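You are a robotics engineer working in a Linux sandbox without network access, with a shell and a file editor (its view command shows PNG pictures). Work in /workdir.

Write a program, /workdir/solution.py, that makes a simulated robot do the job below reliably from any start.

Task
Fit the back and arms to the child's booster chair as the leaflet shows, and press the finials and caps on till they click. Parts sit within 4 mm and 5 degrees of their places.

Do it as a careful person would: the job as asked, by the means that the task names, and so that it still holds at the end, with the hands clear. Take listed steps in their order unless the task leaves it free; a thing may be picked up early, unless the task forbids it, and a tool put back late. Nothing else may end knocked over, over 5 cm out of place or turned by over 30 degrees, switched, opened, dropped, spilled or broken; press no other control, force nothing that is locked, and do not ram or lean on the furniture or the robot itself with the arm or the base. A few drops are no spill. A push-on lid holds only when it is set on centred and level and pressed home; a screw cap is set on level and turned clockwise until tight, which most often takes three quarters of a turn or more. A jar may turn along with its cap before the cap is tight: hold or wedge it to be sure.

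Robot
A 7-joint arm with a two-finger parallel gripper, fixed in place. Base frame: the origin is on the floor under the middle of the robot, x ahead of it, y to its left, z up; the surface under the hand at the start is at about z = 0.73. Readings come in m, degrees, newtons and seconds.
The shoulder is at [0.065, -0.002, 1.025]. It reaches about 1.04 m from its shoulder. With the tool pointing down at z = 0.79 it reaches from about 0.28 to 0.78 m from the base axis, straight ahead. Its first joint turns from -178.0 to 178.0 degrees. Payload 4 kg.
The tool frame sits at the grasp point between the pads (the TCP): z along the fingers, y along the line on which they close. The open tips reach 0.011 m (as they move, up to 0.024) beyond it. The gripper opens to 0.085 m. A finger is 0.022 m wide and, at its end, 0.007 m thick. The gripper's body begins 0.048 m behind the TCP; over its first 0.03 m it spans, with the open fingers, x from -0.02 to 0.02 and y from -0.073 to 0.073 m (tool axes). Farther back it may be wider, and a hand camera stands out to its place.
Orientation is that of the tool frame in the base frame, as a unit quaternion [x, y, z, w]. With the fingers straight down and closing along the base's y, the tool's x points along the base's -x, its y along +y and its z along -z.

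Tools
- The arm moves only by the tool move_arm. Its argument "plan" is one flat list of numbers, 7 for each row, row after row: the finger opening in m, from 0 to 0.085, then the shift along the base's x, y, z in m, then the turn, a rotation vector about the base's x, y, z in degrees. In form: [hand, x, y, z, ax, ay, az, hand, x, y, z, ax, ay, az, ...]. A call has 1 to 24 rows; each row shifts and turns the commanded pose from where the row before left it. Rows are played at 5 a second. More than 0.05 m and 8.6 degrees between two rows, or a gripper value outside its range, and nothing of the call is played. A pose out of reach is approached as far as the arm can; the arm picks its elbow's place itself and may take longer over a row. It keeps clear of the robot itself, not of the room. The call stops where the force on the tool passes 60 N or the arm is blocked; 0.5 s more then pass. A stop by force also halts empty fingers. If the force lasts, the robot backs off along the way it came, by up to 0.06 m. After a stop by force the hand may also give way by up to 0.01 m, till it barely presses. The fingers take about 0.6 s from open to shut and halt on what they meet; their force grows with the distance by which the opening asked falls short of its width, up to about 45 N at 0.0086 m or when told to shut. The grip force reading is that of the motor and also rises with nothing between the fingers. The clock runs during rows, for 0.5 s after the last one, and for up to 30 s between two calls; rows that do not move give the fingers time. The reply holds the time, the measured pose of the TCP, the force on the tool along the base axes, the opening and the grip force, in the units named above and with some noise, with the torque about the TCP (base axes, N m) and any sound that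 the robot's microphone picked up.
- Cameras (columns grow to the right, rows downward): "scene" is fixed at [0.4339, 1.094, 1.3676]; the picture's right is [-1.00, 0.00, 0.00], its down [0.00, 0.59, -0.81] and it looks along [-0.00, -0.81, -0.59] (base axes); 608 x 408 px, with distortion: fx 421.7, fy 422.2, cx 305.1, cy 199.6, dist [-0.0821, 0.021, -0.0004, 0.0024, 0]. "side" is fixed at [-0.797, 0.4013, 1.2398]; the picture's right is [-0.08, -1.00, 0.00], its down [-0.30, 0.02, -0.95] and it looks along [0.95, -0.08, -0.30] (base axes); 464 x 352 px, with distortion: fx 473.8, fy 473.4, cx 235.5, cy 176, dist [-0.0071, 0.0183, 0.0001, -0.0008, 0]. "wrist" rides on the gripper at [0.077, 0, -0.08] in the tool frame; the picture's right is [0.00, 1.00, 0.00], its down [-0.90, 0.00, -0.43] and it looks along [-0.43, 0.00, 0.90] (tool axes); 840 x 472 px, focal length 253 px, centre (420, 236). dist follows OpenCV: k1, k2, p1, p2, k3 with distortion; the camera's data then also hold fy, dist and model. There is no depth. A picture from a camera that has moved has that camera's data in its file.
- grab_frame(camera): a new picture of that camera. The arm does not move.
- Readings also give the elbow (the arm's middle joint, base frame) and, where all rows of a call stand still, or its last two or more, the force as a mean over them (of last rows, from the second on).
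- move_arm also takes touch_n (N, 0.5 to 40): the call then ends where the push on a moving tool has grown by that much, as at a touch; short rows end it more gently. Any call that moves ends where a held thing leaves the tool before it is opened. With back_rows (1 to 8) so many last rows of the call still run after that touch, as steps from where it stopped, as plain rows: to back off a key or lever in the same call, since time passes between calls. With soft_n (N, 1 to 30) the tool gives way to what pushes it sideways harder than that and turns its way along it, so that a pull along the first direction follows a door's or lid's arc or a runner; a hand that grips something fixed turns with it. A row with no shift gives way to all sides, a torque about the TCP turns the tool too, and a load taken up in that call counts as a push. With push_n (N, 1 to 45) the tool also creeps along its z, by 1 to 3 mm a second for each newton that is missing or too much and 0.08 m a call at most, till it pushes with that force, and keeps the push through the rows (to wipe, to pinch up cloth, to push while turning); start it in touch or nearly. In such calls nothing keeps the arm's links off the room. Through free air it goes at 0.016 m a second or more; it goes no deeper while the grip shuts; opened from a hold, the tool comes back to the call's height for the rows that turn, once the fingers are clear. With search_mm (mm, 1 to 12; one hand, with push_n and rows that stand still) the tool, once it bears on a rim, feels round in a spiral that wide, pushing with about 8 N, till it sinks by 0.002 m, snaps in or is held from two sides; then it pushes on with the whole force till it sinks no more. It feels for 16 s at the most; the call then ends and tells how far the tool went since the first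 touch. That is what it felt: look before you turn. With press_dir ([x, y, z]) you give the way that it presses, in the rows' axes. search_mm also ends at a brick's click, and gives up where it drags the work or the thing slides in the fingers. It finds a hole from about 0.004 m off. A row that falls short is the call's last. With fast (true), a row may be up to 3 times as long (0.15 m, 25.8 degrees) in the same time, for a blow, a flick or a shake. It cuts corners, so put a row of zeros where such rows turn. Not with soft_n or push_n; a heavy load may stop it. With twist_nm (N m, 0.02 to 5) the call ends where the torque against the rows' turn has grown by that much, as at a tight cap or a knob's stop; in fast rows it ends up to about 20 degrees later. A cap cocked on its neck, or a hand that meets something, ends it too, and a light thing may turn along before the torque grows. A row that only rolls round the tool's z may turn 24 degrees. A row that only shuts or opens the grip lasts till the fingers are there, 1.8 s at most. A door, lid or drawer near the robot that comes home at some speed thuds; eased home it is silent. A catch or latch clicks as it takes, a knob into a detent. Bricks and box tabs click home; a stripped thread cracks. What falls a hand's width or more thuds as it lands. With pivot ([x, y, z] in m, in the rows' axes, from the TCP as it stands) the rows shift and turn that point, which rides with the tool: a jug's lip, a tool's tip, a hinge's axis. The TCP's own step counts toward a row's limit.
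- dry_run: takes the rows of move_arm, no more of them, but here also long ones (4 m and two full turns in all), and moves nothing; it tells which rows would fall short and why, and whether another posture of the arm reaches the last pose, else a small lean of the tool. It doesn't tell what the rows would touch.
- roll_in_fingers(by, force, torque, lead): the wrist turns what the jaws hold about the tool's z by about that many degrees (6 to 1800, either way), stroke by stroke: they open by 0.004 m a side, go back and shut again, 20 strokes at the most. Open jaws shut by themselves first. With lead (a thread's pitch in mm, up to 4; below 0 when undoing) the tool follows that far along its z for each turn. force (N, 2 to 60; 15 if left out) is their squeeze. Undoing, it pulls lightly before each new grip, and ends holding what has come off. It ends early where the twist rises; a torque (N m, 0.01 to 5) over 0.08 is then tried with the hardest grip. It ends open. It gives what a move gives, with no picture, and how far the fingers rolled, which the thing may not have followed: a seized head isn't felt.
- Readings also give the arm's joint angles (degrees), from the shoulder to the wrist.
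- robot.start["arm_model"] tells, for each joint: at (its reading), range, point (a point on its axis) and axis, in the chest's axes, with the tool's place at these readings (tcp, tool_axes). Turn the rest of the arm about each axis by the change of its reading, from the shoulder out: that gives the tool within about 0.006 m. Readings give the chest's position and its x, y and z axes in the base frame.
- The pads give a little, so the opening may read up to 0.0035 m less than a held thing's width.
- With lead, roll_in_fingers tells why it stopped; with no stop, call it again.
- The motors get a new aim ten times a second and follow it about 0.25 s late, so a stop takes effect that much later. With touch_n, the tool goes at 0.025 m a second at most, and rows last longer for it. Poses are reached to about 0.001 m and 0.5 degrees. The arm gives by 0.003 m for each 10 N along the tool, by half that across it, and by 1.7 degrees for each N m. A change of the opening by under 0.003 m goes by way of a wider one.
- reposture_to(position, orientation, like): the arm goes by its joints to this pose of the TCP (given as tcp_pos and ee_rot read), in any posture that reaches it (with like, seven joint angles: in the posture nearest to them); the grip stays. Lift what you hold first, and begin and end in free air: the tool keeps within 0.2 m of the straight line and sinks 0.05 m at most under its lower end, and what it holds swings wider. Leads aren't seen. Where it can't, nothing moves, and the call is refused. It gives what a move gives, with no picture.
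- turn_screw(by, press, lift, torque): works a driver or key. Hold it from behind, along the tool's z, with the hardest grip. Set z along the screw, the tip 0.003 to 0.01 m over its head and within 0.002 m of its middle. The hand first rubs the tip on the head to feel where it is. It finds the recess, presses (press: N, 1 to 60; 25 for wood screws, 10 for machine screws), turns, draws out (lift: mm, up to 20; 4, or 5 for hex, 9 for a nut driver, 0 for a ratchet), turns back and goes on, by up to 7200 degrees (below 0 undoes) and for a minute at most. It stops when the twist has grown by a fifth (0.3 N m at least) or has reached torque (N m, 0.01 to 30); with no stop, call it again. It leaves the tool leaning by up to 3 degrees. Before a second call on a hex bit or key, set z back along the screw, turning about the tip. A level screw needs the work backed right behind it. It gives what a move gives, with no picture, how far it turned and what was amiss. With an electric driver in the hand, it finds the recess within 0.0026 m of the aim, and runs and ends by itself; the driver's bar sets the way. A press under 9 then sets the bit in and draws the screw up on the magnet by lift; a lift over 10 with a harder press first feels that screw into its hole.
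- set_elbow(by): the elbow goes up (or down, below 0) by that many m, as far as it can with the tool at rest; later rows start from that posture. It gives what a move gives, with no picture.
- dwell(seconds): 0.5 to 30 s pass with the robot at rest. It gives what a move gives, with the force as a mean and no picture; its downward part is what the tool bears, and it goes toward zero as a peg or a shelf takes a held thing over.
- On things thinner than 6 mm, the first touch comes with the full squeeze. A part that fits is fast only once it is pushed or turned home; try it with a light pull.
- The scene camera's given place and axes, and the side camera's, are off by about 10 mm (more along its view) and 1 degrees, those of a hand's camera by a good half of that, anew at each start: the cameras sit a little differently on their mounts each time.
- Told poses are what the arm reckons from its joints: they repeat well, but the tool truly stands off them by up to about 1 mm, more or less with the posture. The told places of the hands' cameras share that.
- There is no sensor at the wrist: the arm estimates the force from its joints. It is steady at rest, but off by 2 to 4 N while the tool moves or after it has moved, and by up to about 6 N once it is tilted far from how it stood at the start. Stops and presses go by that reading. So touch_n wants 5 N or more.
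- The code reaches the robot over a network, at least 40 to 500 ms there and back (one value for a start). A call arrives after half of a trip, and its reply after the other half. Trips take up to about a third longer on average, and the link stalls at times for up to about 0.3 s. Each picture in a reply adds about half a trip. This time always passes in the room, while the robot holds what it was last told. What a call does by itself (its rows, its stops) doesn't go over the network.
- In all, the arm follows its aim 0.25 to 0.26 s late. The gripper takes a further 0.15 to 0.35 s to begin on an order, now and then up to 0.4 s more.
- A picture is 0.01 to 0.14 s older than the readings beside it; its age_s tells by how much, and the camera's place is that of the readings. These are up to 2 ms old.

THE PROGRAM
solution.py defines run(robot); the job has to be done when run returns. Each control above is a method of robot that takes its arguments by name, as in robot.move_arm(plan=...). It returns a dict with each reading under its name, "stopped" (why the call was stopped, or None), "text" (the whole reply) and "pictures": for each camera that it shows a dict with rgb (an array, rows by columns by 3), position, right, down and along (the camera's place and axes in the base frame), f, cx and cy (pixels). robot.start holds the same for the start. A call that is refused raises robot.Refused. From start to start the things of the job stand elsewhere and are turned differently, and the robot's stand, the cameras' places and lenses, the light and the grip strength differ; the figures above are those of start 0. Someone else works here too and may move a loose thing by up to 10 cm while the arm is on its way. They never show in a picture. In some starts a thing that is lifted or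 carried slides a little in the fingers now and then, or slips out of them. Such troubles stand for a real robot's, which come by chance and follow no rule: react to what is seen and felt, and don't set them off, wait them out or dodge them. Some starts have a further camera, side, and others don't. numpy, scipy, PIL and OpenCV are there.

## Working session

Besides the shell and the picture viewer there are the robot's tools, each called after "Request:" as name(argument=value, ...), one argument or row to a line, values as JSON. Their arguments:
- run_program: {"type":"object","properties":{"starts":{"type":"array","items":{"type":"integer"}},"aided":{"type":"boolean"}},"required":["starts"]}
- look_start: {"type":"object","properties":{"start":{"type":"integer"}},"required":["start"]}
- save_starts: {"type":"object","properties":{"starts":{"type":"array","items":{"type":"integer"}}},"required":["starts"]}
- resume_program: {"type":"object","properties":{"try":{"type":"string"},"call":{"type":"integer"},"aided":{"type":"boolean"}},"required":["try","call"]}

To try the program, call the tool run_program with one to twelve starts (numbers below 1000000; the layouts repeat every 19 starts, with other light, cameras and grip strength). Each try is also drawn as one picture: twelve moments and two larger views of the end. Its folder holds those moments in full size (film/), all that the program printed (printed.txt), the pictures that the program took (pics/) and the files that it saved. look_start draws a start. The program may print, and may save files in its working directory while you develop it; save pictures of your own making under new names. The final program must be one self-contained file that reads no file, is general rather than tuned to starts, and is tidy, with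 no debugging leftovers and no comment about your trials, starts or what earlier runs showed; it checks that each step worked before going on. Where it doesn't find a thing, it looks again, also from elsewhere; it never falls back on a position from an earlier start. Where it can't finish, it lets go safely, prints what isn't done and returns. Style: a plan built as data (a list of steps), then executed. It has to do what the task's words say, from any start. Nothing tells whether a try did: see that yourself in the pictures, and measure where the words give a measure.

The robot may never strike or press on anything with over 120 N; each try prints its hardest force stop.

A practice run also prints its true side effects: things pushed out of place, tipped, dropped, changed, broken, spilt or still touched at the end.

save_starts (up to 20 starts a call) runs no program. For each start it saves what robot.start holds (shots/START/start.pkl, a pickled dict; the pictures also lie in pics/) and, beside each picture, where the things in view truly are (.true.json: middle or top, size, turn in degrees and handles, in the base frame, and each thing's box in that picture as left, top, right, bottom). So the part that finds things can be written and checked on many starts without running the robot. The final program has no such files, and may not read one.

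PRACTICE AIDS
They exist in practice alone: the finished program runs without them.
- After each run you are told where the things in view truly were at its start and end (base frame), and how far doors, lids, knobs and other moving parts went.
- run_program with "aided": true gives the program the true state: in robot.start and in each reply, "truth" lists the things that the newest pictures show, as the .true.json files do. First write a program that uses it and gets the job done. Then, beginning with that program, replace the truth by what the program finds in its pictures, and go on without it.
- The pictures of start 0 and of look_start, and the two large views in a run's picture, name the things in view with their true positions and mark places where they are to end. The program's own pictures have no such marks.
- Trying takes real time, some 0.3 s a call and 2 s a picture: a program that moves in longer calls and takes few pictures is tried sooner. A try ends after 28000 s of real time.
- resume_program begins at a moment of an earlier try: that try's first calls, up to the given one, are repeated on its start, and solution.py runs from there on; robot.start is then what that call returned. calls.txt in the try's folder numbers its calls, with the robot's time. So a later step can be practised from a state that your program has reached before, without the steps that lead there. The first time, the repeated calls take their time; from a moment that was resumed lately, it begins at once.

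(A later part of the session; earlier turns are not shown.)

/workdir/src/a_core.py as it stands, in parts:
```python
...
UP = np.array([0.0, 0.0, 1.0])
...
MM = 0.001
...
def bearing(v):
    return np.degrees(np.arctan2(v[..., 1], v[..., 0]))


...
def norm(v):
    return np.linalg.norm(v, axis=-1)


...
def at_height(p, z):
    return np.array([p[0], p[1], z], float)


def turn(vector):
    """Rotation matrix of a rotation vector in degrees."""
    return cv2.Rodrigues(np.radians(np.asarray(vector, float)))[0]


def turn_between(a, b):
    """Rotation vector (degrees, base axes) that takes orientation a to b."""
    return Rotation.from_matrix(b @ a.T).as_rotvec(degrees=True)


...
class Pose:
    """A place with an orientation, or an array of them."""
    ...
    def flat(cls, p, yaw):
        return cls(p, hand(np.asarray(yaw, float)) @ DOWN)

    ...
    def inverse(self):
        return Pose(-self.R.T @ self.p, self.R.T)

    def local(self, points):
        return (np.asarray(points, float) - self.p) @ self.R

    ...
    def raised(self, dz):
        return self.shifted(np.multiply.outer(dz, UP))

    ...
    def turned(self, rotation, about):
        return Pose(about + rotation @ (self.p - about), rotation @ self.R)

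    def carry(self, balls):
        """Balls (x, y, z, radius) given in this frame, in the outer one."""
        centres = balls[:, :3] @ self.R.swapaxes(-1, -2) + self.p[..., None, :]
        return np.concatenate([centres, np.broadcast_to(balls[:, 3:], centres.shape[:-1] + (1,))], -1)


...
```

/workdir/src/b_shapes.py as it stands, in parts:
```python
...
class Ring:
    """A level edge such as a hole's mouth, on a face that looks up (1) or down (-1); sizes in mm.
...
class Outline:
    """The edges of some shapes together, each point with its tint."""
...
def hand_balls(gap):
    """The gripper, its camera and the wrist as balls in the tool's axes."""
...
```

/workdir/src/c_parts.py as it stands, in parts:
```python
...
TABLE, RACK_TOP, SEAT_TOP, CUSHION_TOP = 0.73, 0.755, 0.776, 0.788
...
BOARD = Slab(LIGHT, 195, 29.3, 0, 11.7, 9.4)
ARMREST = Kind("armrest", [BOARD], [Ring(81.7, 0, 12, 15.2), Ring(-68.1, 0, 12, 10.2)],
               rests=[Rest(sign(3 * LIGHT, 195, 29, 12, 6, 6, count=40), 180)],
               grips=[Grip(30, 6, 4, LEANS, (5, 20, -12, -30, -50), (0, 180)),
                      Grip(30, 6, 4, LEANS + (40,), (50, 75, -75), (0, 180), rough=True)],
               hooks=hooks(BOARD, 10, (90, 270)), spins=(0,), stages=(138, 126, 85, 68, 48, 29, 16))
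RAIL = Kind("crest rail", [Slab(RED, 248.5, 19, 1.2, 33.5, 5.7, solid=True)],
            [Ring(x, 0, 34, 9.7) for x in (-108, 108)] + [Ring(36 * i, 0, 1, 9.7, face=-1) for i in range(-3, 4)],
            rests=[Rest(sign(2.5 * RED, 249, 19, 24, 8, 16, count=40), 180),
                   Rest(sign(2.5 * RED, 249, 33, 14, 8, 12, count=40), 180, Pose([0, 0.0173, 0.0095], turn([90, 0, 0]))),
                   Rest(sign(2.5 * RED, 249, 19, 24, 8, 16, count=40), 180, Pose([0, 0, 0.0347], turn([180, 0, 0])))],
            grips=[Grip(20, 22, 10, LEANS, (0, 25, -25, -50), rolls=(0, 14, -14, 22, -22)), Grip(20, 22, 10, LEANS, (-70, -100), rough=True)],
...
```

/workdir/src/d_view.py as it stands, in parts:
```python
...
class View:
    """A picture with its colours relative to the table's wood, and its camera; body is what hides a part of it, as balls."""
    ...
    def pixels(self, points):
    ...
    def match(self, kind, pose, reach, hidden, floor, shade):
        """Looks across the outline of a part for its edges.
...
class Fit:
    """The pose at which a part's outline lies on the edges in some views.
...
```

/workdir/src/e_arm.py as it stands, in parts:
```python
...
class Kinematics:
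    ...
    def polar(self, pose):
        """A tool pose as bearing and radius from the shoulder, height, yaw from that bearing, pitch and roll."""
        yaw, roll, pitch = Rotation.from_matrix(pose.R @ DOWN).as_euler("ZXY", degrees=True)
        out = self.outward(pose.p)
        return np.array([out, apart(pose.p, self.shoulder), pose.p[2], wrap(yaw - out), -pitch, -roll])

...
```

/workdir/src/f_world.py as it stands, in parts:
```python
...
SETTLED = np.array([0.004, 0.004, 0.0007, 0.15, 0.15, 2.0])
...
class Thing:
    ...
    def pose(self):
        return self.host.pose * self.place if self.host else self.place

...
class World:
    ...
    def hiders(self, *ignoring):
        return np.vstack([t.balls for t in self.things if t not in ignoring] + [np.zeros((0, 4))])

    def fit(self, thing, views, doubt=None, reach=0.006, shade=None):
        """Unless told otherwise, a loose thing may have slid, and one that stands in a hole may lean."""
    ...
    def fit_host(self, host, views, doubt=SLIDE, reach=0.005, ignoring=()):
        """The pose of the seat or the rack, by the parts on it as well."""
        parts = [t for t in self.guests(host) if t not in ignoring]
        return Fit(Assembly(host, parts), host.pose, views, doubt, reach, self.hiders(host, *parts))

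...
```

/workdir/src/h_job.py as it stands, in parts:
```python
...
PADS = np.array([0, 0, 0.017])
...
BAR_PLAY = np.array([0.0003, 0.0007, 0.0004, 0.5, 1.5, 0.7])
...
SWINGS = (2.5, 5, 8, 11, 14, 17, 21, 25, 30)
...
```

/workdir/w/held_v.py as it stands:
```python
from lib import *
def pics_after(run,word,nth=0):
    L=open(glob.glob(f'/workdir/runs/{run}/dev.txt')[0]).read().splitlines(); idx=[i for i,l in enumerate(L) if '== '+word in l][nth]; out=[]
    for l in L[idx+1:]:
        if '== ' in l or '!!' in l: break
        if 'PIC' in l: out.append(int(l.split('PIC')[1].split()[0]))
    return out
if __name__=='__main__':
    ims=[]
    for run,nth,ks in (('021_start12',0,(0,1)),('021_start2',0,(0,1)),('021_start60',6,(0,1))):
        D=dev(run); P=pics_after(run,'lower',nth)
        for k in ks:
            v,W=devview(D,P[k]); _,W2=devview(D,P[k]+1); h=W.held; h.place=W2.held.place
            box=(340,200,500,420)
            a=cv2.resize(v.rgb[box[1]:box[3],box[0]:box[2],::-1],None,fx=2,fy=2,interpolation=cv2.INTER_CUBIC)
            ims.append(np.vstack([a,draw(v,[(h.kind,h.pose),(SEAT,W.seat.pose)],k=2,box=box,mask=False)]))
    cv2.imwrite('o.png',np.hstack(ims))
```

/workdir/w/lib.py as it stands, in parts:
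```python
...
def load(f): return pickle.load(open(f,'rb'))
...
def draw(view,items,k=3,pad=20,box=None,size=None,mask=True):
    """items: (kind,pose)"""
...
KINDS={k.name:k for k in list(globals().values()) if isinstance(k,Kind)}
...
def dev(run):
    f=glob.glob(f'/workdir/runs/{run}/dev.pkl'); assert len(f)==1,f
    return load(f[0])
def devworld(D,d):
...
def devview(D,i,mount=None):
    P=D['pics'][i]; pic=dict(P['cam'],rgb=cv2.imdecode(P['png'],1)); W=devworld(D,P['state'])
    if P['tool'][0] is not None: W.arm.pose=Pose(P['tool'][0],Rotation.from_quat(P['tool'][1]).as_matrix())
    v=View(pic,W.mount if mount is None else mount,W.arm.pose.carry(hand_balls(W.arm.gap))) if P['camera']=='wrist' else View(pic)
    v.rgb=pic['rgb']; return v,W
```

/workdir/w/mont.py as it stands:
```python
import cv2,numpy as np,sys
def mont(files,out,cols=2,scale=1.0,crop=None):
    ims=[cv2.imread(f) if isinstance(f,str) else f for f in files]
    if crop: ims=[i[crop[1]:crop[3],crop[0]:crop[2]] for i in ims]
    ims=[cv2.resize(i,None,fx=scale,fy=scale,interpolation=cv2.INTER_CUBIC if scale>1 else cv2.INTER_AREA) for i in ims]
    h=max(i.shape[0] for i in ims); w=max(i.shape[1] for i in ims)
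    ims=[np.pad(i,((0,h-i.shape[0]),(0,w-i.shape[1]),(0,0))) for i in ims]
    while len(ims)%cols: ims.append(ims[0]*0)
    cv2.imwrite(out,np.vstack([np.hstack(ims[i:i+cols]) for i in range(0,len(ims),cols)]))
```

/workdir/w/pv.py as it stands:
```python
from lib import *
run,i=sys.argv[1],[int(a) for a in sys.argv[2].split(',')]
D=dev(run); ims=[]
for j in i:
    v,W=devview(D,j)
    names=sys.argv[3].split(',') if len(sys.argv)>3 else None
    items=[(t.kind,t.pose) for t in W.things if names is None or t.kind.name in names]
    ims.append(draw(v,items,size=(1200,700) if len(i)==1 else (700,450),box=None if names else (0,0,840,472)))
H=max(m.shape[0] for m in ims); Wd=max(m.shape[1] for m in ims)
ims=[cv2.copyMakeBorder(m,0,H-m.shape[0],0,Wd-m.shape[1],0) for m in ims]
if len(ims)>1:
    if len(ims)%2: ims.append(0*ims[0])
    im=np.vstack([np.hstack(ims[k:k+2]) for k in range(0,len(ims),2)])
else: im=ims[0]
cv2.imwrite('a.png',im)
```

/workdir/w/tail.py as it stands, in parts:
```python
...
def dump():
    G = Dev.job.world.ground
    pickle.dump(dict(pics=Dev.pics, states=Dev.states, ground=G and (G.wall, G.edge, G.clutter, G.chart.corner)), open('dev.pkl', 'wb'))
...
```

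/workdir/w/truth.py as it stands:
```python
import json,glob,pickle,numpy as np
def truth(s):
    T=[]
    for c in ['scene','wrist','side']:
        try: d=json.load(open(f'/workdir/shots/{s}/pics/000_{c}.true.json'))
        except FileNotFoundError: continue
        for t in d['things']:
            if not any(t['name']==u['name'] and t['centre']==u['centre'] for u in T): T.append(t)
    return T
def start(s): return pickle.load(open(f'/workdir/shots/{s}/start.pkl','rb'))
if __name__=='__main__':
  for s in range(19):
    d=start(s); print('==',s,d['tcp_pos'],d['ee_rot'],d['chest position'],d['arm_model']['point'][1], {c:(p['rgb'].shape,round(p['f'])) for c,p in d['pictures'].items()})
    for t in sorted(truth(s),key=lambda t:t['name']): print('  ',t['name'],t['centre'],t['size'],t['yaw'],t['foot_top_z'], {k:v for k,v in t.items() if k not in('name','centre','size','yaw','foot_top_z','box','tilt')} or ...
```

View /workdir/w/a.png

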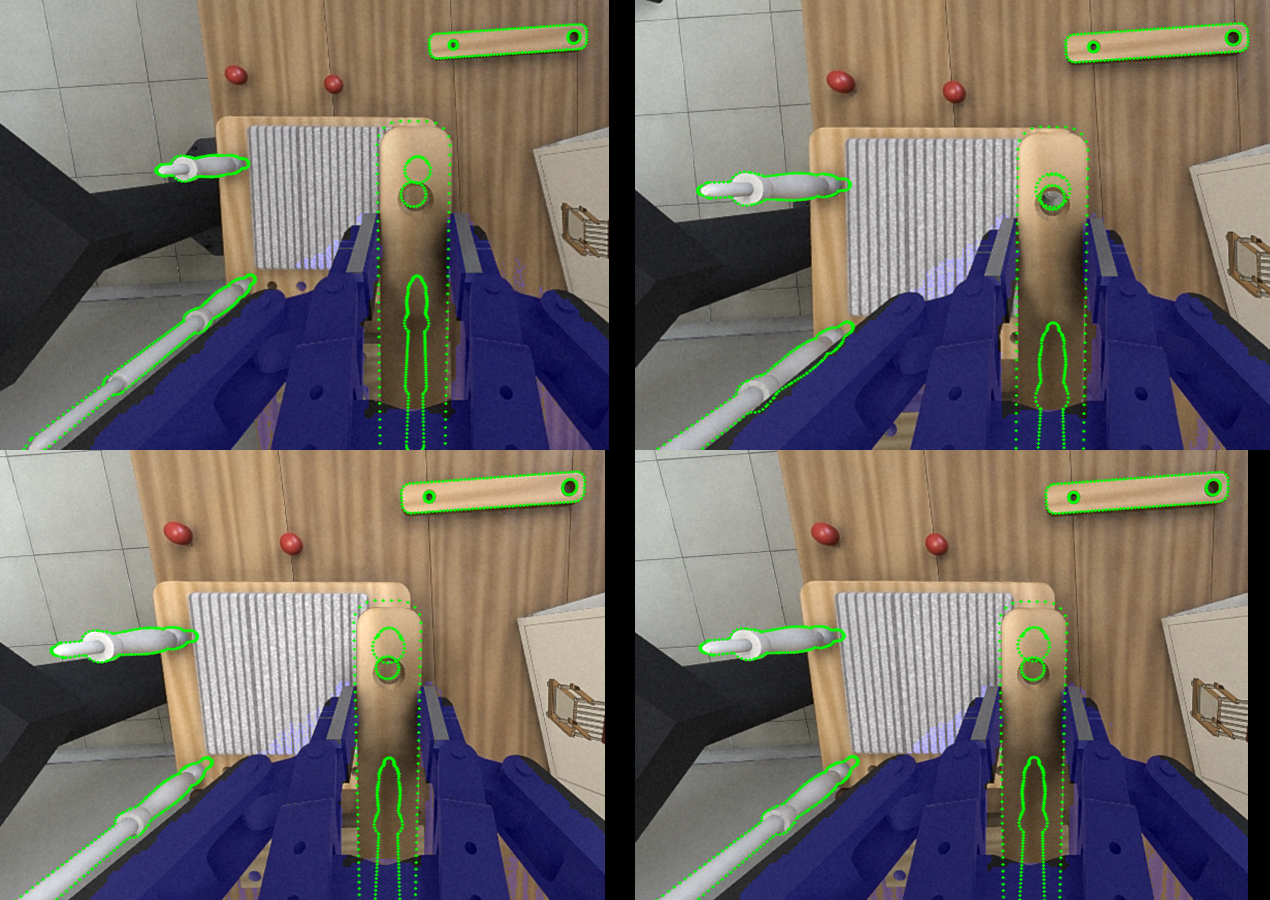

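```bash
cd /workdir/w; cat > t.py <<'E'
from lib import *
for f in sorted(glob.glob('/workdir/runs/030*/dev.pkl')):
    D=load(f); run=f.split('/')[-2]; P=D['pics']
    print(run,'mount',np.round(P[-1]['state']['mount']*[1000,1000,1000,1,1,1],1))
    for i,p in enumerate(P[1:],1):
        held=lambda q:[t for t in q['state']['things'] if t[3]=='arm']
        if held(p) and not held(P[i-1]) and held(p)[0][0]=='armrest':
            v,W=devview(D,i); o=Pose(*p['state']['origin'][:2]); T=[u for u in P[i-1]['truth'] if 'chair armrest' in u['name']]
            u=min(T,key=lambda u:norm(u['centre']-o.p)); S=[u for u in p['truth'] if 'seat' in u['name']][0]
            v0,W0=devview(D,i-1); ax=W0.arm.pose.R[:,1]; F=Pose.flat([0,0,0],bearing(ax)+90)
            ax=W.arm.pose.R[:,1]; F2=Pose.flat([0,0,0],bearing(ax)+90)
            g=W.held.place.inverse()
            print('   ',i,'seen-true at pick (fwd,side)',np.round((o([0,0,.006])-u['centre'])@F.R*1000,1),'seat',np.round((W.seat.pose.p-S['centre'])@F2.R*1000,1)[:2],'grasp x',round(g.p[0]*1000),'fwd',np.round(g.R[0,0],2),'pitch',W.kin.polar(W.arm.pose)[4].round())
E
python3 t.py;  python3 pv.py 030_start129 33 armrest
```

```text
030_start114 mount [-2.6  3.1  5.7  0.4 -0.1 -0. ]
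    55 seen-true at pick (fwd,side) [-1.2  0.6  0. ] seat [0.  1.5] grasp x -34 fwd 0.98 pitch 10.0
    71 seen-true at pick (fwd,side) [-0.5  0.8  0. ] seat [0.2 1.3] grasp x -33 fwd 0.98 pitch 10.0
030_start115 mount [ 0.4  6.3 12.2  1.   0.4 -0.2]
030_start116 mount [-6.7  5.8 -5.4  0.  -0.2 -0.1]
    27 seen-true at pick (fwd,side) [-0.1 -0.5  0. ] seat [-0.2 -1. ] grasp x -2 fwd 0.94 pitch 19.0
    39 seen-true at pick (fwd,side) [-0.7 -0.1  0. ] seat [-0.4 -0.3] grasp x -19 fwd 0.94 pitch 20.0
030_start118 mount [-6.9 -1.9  5.1 -0.   0.3  0.1]
    36 seen-true at pick (fwd,side) [0.3 0.6 0. ] seat [-0.1 -0.2] grasp x -33 fwd 0.98 pitch 11.0
    46 seen-true at pick (fwd,side) [-0.3  1.1  0. ] seat [ 0.4 -0.2] grasp x -34 fwd 0.99 pitch 10.0
030_start121 mount [ -4.3  -0.3 -15.9   1.    0.2  -0.6]
    35 seen-true at pick (fwd,side) [-0.1 -0.9  0. ] seat [0.2 0.2] grasp x -33 fwd 0.98 pitch 10.0
    45 seen-true at pick (fwd,side) [ 0.6 -1.2  0. ] seat [0.1 0.3] grasp x -15 fwd 0.98 pitch 10.0
030_start123 mount [-4.3  3.3  3.9  0.2 -0.3  0. ]
    28 seen-true at pick (fwd,side) [0.6 0.4 0. ] seat [0.4 0.4] grasp x -34 fwd 0.98 pitch 10.0
    38 seen-true at pick (fwd,side) [-0.   1.1  0. ] seat [0.8 0.4] grasp x -57 fwd 0.94 pitch 21.0
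030_start124 mount [ 1.5  2.7  3.2  0.7  0.1 -0.2]
    29 seen-true at pick (fwd,side) [-1.4 -0.2  0. ] seat [ 0.8 -0.9] grasp x -32 fwd 0.98 pitch 10.0
    40 seen-true at pick (fwd,side) [ 0.8 -0.6  0. ] seat [ 1.  -0.5] grasp x -33 fwd 0.99 pitch 10.0
030_start127 mount [ 3.1 -1.5  2.9  0.1  0.1 -0.4]
    35 seen-true at pick (fwd,side) [-0.   0.1  0. ] seat [-0.1  0.4] grasp x -34 fwd 0.98 pitch 10.0
    47 seen-true at pick (fwd,side) [ 0.5 -0.4  0. ] seat [-0.2  0.2] grasp x -44 fwd -0.94 pitch 20.0
030_start128 mount [ 0.6  0.7 -0.5 -0.1 -0.3 -0.2]
    34 seen-true at pick (fwd,side) [1.9 1.1 0. ] seat [-1.3  0.1] grasp x -16 fwd -0.99 pitch -10.0
    44 seen-true at pick (fwd,side) [ 1.2 -1.8  0. ] seat [ 0.2 -0.7] grasp x -44 fwd -0.94 pitch 20.0
030_start129 mount [ 1.5  1.7 -0.2 -0.5  0.2 -0.4]
    34 seen-true at pick (fwd,side) [ 2.3 -0.3  0. ] seat [-0.1  0.2] grasp x -43 fwd -0.94 pitch 20.0
    71 seen-true at pick (fwd,side) [ 0.7 -0.6  0. ] seat [-0.8 -0.5] grasp x -41 fwd -0.87 pitch 29.0
030_start131 mount [ 4.   1.3 -4.6  0.2  0.   0.9]
    36 seen-true at pick (fwd,side) [-0.9  2.   0. ] seat [-2.   0.2] grasp x -34 fwd 0.99 pitch 10.0
    46 seen-true at pick (fwd,side) [-0.6  2.2  0. ] seat [ 2.3 -0.8] grasp x -43 fwd -0.94 pitch 20.0
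030_start132 mount [ 3.4  3.8  3.8 -0.3 -0.1  0.3]
    35 seen-true at pick (fwd,side) [0.6 0.3 0. ] seat [-0.7 -0.2] grasp x -11 fwd -1.0 pitch 1.0
    46 seen-true at pick (fwd,side) [ 1.1 -0.1  0. ] seat [0.9 0.7] grasp x -50 fwd 1.0 pitch -0.0
```

View /workdir/w/a.png

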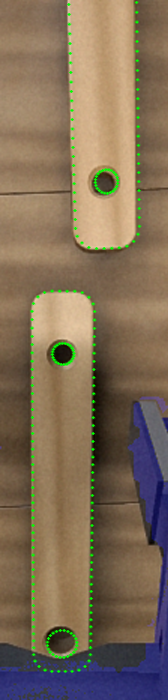

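```bash
cd /workdir/w; cat > t.py <<'E'
from lib import *
ims=[]
for run,i in (('030_start129',34),('030_start129',71),('030_start116',39),('030_start123',38),('030_start127',47),('030_start131',46),('030_start118',36),('030_start128',34),('030_start132',35),('030_start132',46)):
    D=dev(run); v,W=devview(D,i); t=W.held
    P=v.pixels(t.pose([[97,0,12],[-97,0,12]]*np.array(MM))); e=P[np.argmin(P[:,1]+1e4*(v.pose.local(t.pose([[97,0,12],[-97,0,12]]*np.array(MM)))[:,2]<0.02))]
    y=int(max(e[1]-15,0)); box=(365,y,475,y+170)
    a=draw(v,[(t.kind,t.pose)],k=2.6,box=box,mask=False); cv2.putText(a,run[-3:]+' '+str(i),(4,16),0,.55,(255,255,255),2); ims.append(a)
cv2.imwrite('a.png',np.vstack([np.hstack(ims[:5]),np.hstack(ims[5:])]))
E
python3 t.py
```

```text
(no output)
```

View /workdir/w/a.png

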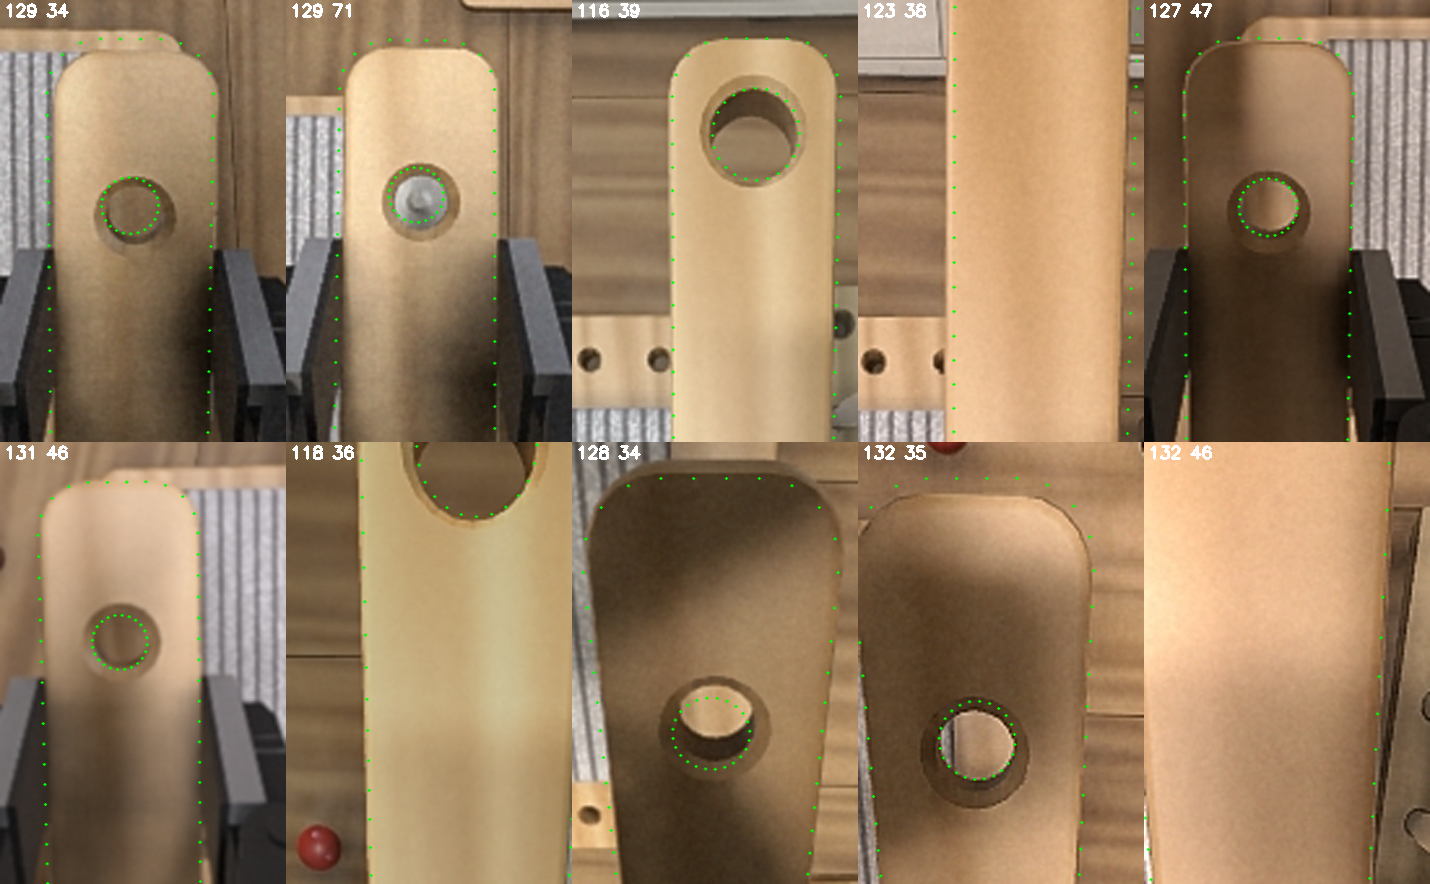

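```bash
cd /workdir/w; cat armset.py armbench.py; cat pegbench.py | head -40
```

```text
from held_v import *
out=[]
for run in ['022_start60','023_start60']+[f'021_start{s}' for s in (60,54,58,5,9,42)]+['018_start13','018_start9','018_start2']:
    D=dev(run)
    if run[:3] in ('022','023'): seqs=[(devworld(dev('021_start60'),dev('021_start60')['states'][45]),list(range(len(D['pics']))))]
    else: seqs=[(devworld(D,s),pics_after(run,'lower',n)) for n,s in enumerate([s for s in D['states'] if s['name']=='lower'])]
    for W0,ks in seqs:
        if W0.held.kind not in (ARMREST,RAIL): continue
        seq=[]
        for k in ks:
            v,W=devview(D,k); T=D['pics'][k]['truth']; S=[u for u in T if 'seat' in u['name']]; f=W.fit_chair(v)
            if not S or f.support<.4: continue
            off=at_height(f.pose.p,SEAT_TOP)-0.017*UP-S[0]['centre']; blind=W.arm.pose*W0.held.place
            u=min([u for u in T if ('rail' if W0.held.kind is RAIL else 'chair armrest') in u['name']],key=lambda u:norm(u['centre']+off-blind.p))
            b=np.s_[:,320:520]
            seq.append((dict(colour=v.colour[b].astype(np.float16),free=v.free[b].astype(np.float16),rgb=v.rgb[b].copy(),middle=v.middle-[320,0],focal=v.focal),(v.pose.p,v.pose.R),(W.arm.pose.p,W.arm.pose.R),W.hiders(W.held),u['centre']+off,u['tilt']))
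        out.append((run,W0.held.kind.name,(W0.held.place.p,W0.held.place.R),seq))
pickle.dump(out,open('armset.pkl','wb')); print([(o[0][-7:],o[1][:3],len(o[3])) for o in out])
from lib import *
def data():
    out=[]
    for r,k,p,seq in load('/workdir/w/armset.pkl'):
        vs=[]
        for d,pose,tool,hid,c,t in seq:
            v=View.__new__(View); v.__dict__.update(d); v.dist=None; v.colour=v.colour.astype(np.float32); v.free=v.free.astype(np.float32)
            v.pose,v.tool,v.hid,v.centre,v.tilt=Pose(*pose),Pose(*tool),hid,c,t
            v.slopes=[cv2.Sobel(np.log(v.colour+0.15),cv2.CV_32F,*e,ksize=1)/2 for e in ((1,0),(0,1))]; vs.append(v)
        out.append((r,KINDS[k],Pose(*p),vs))
    return out
S=data()
def bench(fn,name,verbose=False):
    E=[];t=time.time();res={}
    for i,(r,kind,p0,vs) in enumerate(S):
        pl=p0;o=[]
        for j,v in enumerate(vs):
            pl=fn(v,kind,p0,pl); res[i,j]=pl; P=v.tool*pl; e=(v.centre-P(kind.solids[0].middle))@P.R*1000
            E.append([kind is RAIL,P.lean-v.tilt,*e]); o.append(f'{P.lean:.0f}/{v.tilt}')
        if verbose: print(r[-7:],kind.name[:3],' '.join(o))
    E=np.array(E)
    for k in (0,1):
        e=E[E[:,0]==k,1:]; print(name,'rail' if k else 'arm ','mean',e.mean(0).round(2),'sd',e.std(0).round(2),'max',abs(e).max(0).round(1),f'{time.time()-t:.0f}s')
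    return res
def make(shape=None,pad=.017,doubt=np.array([.0003,.0007,.0004,.5,1.5,.7]),shade=.5,reach=.002,pen=3):
    PAD=np.array([0,0,pad])
    def fn(v,kind,p0,pl):
        k=shape if shape and kind is ARMREST else kind.in_hand; now=turn_between(p0.R,pl.R)[1]; pads=v.tool*Pose(PAD)
        def rated(s):
            f=Fit(k,v.tool*p0.turned(turn([0,now+s,0]),PAD),[v],doubt,reach,v.hid,frame=pads,shade=shade)
            return (f.support-.35)*f.count-pen*bool(s)-abs(s)/4,f
        return v.tool.inverse()*max([rated(s) for s in (0,2.5,-2.5,5,-5,8,-8,11,-11,14,-14,17,-17)],key=lambda f:f[0])[1].pose
    return fn
if __name__=='__main__':
    bench(make(),'anch',True)
    H=Outline(BOARD,Ring(81.7,0,11.7,18.5),Ring(-68.1,0,11.7,13.5))
    bench(make(H),'rings',True)
from lib import *
def data():
    out=[]
    for r,k,p,seq in load('/workdir/w/pegset.pkl'):
        vs=[]
        for d,poses,hid,n,m in seq:
            v=View.__new__(View); v.__dict__.update(d); v.dist=None
            for a,q in poses.items(): setattr(v,a,Pose(*q))
            v.slopes=[cv2.Sobel(np.log(v.colour+0.15),cv2.CV_32F,*e,ksize=1)/2 for e in ((1,0),(0,1))]
            v.hid,v.next,v.miss=hid,Pose(*n),m; vs.append(v)
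        out.append((r,k,Pose(*p),vs))
    return out
S=data()
def old(v,kind,place):
    pose=v.tool*place; pads=v.tool.nudged([0,0,0.016,0,0,0])
    changes=[(0,0),(0,3),(0,-3),(0,7),(0,-7)]+[(s,0) for s in (10,14,18)]
    fits=[Fit(kind,pose.turned(turn(sw*pads.R[:,1]),pads.p).raised(-sl*MM),[v],IN_FINGERS*[1,1,3 if sl else 1,1,1,1],0.004,v.hid,v.hole.p[2]+0.002,frame=pads,shade=kind.shade) for sl,sw in changes]
    f=max(fits,key=lambda f:f.support+f.ends+0.35*(f is fits[0]))
    return v.tool.inverse()*f.pose if f.support>0.25 else place
FOOT=np.array([0,0,-.02])
def bench(fn,name='',verbose=False,kinds=None):
    rng=np.random.default_rng(0); R={}; t=time.time(); res={}
    for i,(r,kn,p0,vs) in enumerate(S):
        if kinds and kn not in kinds: continue
        kind=KINDS[kn]; a=R.setdefault(kn,dict(c=[],hit=[],miss=[],tr=[])); pl=p0; out=[]
        for j,v in enumerate(vs):
            pl=fn(v,kind,pl); res[i,j]=pl
            up=v.hole.R[:,2]; X=unit(np.cross(v.tool.R[:,1],up)); X=X*np.sign(X@v.tool.R[:,0]); ax=np.array([X,np.cross(up,X)])
            e=ax@((v.next*pl)(FOOT)-v.hole.p-0*up)*1000
            if v.miss is not None and not(j==len(vs)-1 and v.miss): a['miss' if v.miss else 'hit'].append(e); out.append(f"{'x' if v.miss else 'O'}({e[0]:.1f},{e[1]:.1f})")
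            if j==0: first=pl
            if j==1:
                piv=np.array([0,0,.016]); q=fn(v,kind,p0.turned(turn([rng.normal()*.2,rng.normal()*.8,0]),piv)); a['c'].append((q(FOOT)-first(FOOT))[:2]*1000)
            seat=[u for u in v.truth if 'seat' in u['name']]
            if seat:
                c=(v.tool*pl)([0,0,(kind.solids[0].z[-1]-.02)/2]); off=v.seat.p-0.017*UP-seat[0]['centre']
                u=min(v.truth,key=lambda u:norm(u['centre']+off-c)); a['tr'].append(ax@(c-u['centre']-off)*1000)
        if verbose: print(i,r[-7:],kn[:5],' '.join(out))
    for kn,a in R.items():
        c,h,m,tr=(np.array(a[k]).reshape(-1,2) for k in ('c','hit','miss','tr'))
```

```bash
cd /workdir/w; cat > armset.py <<'E'
from lib import *
out=[]
for f in sorted(glob.glob('/workdir/runs/02[4-9]*/dev.pkl')+glob.glob('/workdir/runs/03*/dev.pkl')):
    D=load(f); run=f.split('/')[-2]; P=D['pics']; S=D['states']
    if not P or not P[-1]['truth']: continue
    for n,s in enumerate(S):
        if s['name']!='lower': continue
        W0=devworld(D,s)
        if W0.held.kind not in (ARMREST,RAIL): continue
        end=S[n+1]['call'] if n+1<len(S) else 1e9; seq=[]
        for k in [k for k,p in enumerate(P) if s['call']<p['state']['call']<=end][:14]:
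            v,W=devview(D,k); T=P[k]['truth']; U=[u for u in T if 'seat' in u['name']]; fit=W.fit_host(W.seat,[v],SETTLED)
            C=[u for u in T if ('rail' if W0.held.kind is RAIL else 'chair armrest') in u['name']]
            if not U or not C or fit.support<.3: continue
            off=at_height(fit.pose.p,SEAT_TOP)-0.017*UP-U[0]['centre']; blind=W.arm.pose*W0.held.place
            u=min(C,key=lambda u:norm(u['centre']+off-blind.p))
            seq.append((cv2.imencode('.jpg',v.rgb,[1,97])[1] if 0 else P[k]['png'],P[k]['cam'],W.mount,(W.arm.pose.p,W.arm.pose.R),W.arm.gap,W.hiders(W.held),u['centre']+off,u['tilt']))
        if seq: out.append((run,W0.held.kind.name,(W0.held.place.p,W0.held.place.R),seq))
rs=[]
for r,k,p,seq in out:
    vs=[]
    for png,cam,mount,tool,gap,hid,c,t in seq:
        v=View(dict(cam,rgb=cv2.imdecode(png,1)),mount,Pose(*tool).carry(hand_balls(gap))); b=np.s_[:,330:510]
        vs.append((dict(colour=v.colour[b].astype(np.float16),free=v.free[b].astype(np.float16),rgb=cv2.imdecode(png,1)[b].copy(),middle=v.middle-[330,0],focal=v.focal),(v.pose.p,v.pose.R),tool,hid,c,t))
    rs.append((r,k,p,vs))
pickle.dump(rs,open('armset.pkl','wb')); print(len(rs),sum(len(r[3]) for r in rs))
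E
time python3 armset.py; ls -la armset.pkl
```

```text
65 547
-rw-r--r-- 1 agent agent 519257322 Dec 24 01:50 armset.pkl
real	1m17.013s
user	1m50.037s
sys	0m4.699s
```

```bash
cd /workdir/w; cat > armbench.py <<'E'
from lib import *
RAW=load('/workdir/w/armset.pkl')
def mk(d,pose,tool,hid,c,t):
    v=View.__new__(View); v.__dict__.update(d); v.dist=None; v.colour=v.colour.astype(np.float32); v.free=v.free.astype(np.float32)
    v.pose,v.tool,v.hid,v.centre,v.tilt=Pose(*pose),Pose(*tool),hid,c,t
    v.slopes=[cv2.Sobel(np.log(v.colour+0.15),cv2.CV_32F,*e,ksize=1)/2 for e in ((1,0),(0,1))]; return v
def bench(name,shape,play=BAR_PLAY,first=None,shade=.5,kind=ARMREST,verbose=False,n=4,slides=(0.005,),only=None):
    E=[];t=time.time()
    for r,k,p,seq in RAW:
        if KINDS[k] is not kind or (only and not any(o in r for o in only)): continue
        hold=pl=Pose(*p); o=[]
        for j,d in enumerate(seq[:n]):
            v=mk(*d); tool=v.tool; pads=tool*Pose(PADS); swung=turn_between(hold.R,pl.R)[1]; pp=first if j==0 and first is not None else play
            def rated(slide,swing):
                guess=(tool*hold.turned(turn([0,swung+swing,0]),PADS)).raised(-slide)
                fit=Fit(shape,guess,[v],np.maximum(pp,[0,0,.0025*bool(slide),0,0,0]),.003,v.hid,0,frame=pads,shade=shade)
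                return (fit.support-.35)*fit.count-7*bool(slide)-3*bool(swing)-abs(swing)/5,fit,slide
            sw=[s*a for a in SWINGS for s in (1,-1) if a<=(8 if j==0 else 14)]
            _,fit,slide=max([rated(s,0) for s in (0,*(slides if j==0 else ()))]+[rated(0,s) for s in sw],key=lambda f:f[0])
            pl=tool.inverse()*fit.pose
            if slide or (j==0 and first is not None): hold=pl
            P=fit.pose; F=Pose.flat([0,0,0],bearing(tool.R[:,1])+90); e=(v.centre-P(kind.solids[0].middle))@F.R*1000
            E.append([P.lean-v.tilt,*e,fit.support,bool(slide)]); o.append(f'{P.lean:.0f}/{v.tilt}{"S"*bool(slide)} ({e[0]:.1f},{e[2]:.1f})')
        if verbose: print(r[:3],r[9:],' '.join(o))
    e=np.array(E); print(name,'mean',e.mean(0).round(2),'sd',e.std(0).round(2)[:4],'max',abs(e).max(0).round(1)[:4],f'{time.time()-t:.0f}s',flush=True)
def rings(a=19.2,b=14.2,x=81.7,y=-68.1,z=12): return [Ring(x,0,z,a),Ring(y,0,z,b)]
if __name__=='__main__':
    res={}
    for r,k,p,seq in RAW:
        if k!='armrest': continue
        v=mk(*seq[0]); pose=v.tool*Pose(*p); w=int(pose.local(v.pose.p)[0]<0)
        x=(81.7,-68.1)[w]; D=np.arange(*((17,22),(12,17))[w],.5); pads=v.tool*Pose(PADS)
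        F=[Fit(Outline(Ring(x,0,12,d)),pose,[v],[.003,.002,0,0,0,0],.003,frame=Pose(pads.p,pose.R)) for d in D]
        if F[0].count<15: continue
        s=[]
        for d,f in zip(D,F):
            pts,push,off,clear,span=v.match(Outline(Ring(x,0,12,d)),f.pose,.0012,None,0,0); ok=clear>.5
            s.append((f.support,d+2*np.median(off[ok]/norm(push[ok]))*1000 if ok.sum()>8 else np.nan,f))
        b=max(s,key=lambda q:q[0]); o=Fit(Outline(BOARD),pose,[v],[.003,.002,0,0,0,1],.003,frame=Pose(pads.p,pose.R),shade=.5)
        res.setdefault(w,[]).append([b[0],b[1],*(pose.local(b[2].pose.p)*1000)[:2],(pose.local(o.pose.p)*1000)[0],(pose.local(v.centre)*1000)[0]])
    for w,a in res.items():
        a=np.array(a); print(w,len(a),'sup,diam,dx,dy,dx outline,dx truth',np.nanmedian(a,0).round(2),np.nanstd(a,0).round(2)); print(a[:14].round(1))
E
python3 armbench.py
```

```text
0 17 sup,diam,dx,dy,dx outline,dx truth [ 0.85 18.24 -0.23  0.07 -0.1  -0.04] [0.08 0.81 0.85 0.83 0.78 0.84]
[[ 1.  18.6  0.2 -1.  -0.1 -0. ]
 [ 0.8 18.3  0.2 -0.2  1.4  1.8]
 [ 0.9 18.3 -1.4 -0.3 -1.8 -0.1]
 [ 0.9 17.6 -3.  -0.6  1.5 -0.3]
 [ 0.9 18.4  0.2 -0.4 -0.2  0.6]
 [ 0.9 18.2  0.8  0.1  0.1  0.3]
 [ 1.  18.7 -0.5  0.9 -0.4 -0. ]
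 [ 0.9 18.2 -0.5 -0.2 -1.2 -0.7]
 [ 0.7 16.5 -0.2  1.   0.5  2. ]
 [ 0.8 17.1  0.3  1.5  0.4  0.5]
 [ 0.8 16.6 -1.2  0.7  0.5 -0. ]
 [ 1.  18.6  0.2  0.  -0.2  0.6]
 [ 0.9 18.7 -0.   0.2 -0.6 -0.7]
 [ 0.8 16.8 -0.1  1.4  0.1 -0. ]]
1 16 sup,diam,dx,dy,dx outline,dx truth [ 0.84 14.37  0.6   0.2  -0.41  0.47] [0.13 1.14 0.99 0.55 1.26 0.9 ]
[[ 0.9 14.5  0.8  0.2 -1.3  0.2]
 [ 0.9 14.4  0.3  0.2 -1.   0.5]
 [ 0.5 15.1  0.2  0.  -1.9  0.1]
 [ 0.9 14.4  0.7  0.2 -0.9  0.4]
 [ 0.6 15.   0.7  0.4  0.6  1.5]
 [ 0.9 14.6 -0.1 -0.6 -1.7 -0.1]
 [ 0.7 14.2  0.6  0.6 -0.6  0.2]
 [ 0.9 11.9 -0.9 -0.8  0.6 -0.9]
 [ 0.7 14.2  1.5  1.2  2.   2.7]
 [ 0.7 14.2  0.6  0.1  1.4  0.7]
 [ 0.8 11.9 -2.1  0.  -1.7  0.4]
 [ 0.8 14.7  0.5  0.2 -0.3  0.5]
 [ 0.8 12.3  0.7  1.3 -1.6  1.4]
 [ 1.  14.3  1.4  0.9  1.4  1.6]]
```

```bash
cd /workdir/w; cat > t.py <<'E'
from armbench import *
which=sys.argv[1]
R=rings(18.5,14.3)
if which=='0':
    bench('old',ARMREST.in_hand)
    bench('rings',Outline(BOARD,*R))
    bench('rings first x',Outline(BOARD,*R),first=np.array([.001,.0007,.0004,.5,.7,.7]))
else:
    bench('rings noslide',Outline(BOARD,*R),slides=())
    bench('rings x.6',Outline(BOARD,*R),play=np.array([.0006,.0007,.0004,.5,1.5,.7]))
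    bench('rings shade0',Outline(BOARD,*R),shade=0.2)
E
export OMP_NUM_THREADS=1 OPENBLAS_NUM_THREADS=1; python3 t.py 0 & python3 t.py 1; wait
```

```text
old mean [ 0.07  0.28 -0.04  0.98  0.81  0.04] sd [1.86 0.97 0.65 1.75] max [14.4  3.2  2.1  8.9] 15s
rings noslide mean [ 0.36  0.19 -0.04  0.17  0.81  0.  ] sd [1.31 0.74 0.68 1.49] max [6.  2.1 2.1 8.5] 20s
rings mean [ 0.25  0.26 -0.05  0.44  0.81  0.02] sd [1.21 0.76 0.66 1.12] max [5.6 3.1 2.1 5.5] 21s
rings x.6 mean [ 0.18  0.19 -0.04  0.37  0.82  0.01] sd [1.08 0.69 0.66 0.92] max [7.  3.1 2.1 4.9] 21s
rings first x mean [ 0.17  0.11 -0.05  0.44  0.82  0.  ] sd [1.15 0.71 0.66 1.07] max [5.6 3.  2.1 8.2] 20s
rings shade0 mean [ 0.34  0.24 -0.04  0.17  0.71  0.01] sd [1.17 0.68 0.71 1.12] max [7.  2.1 2.1 5.8] 19s
```

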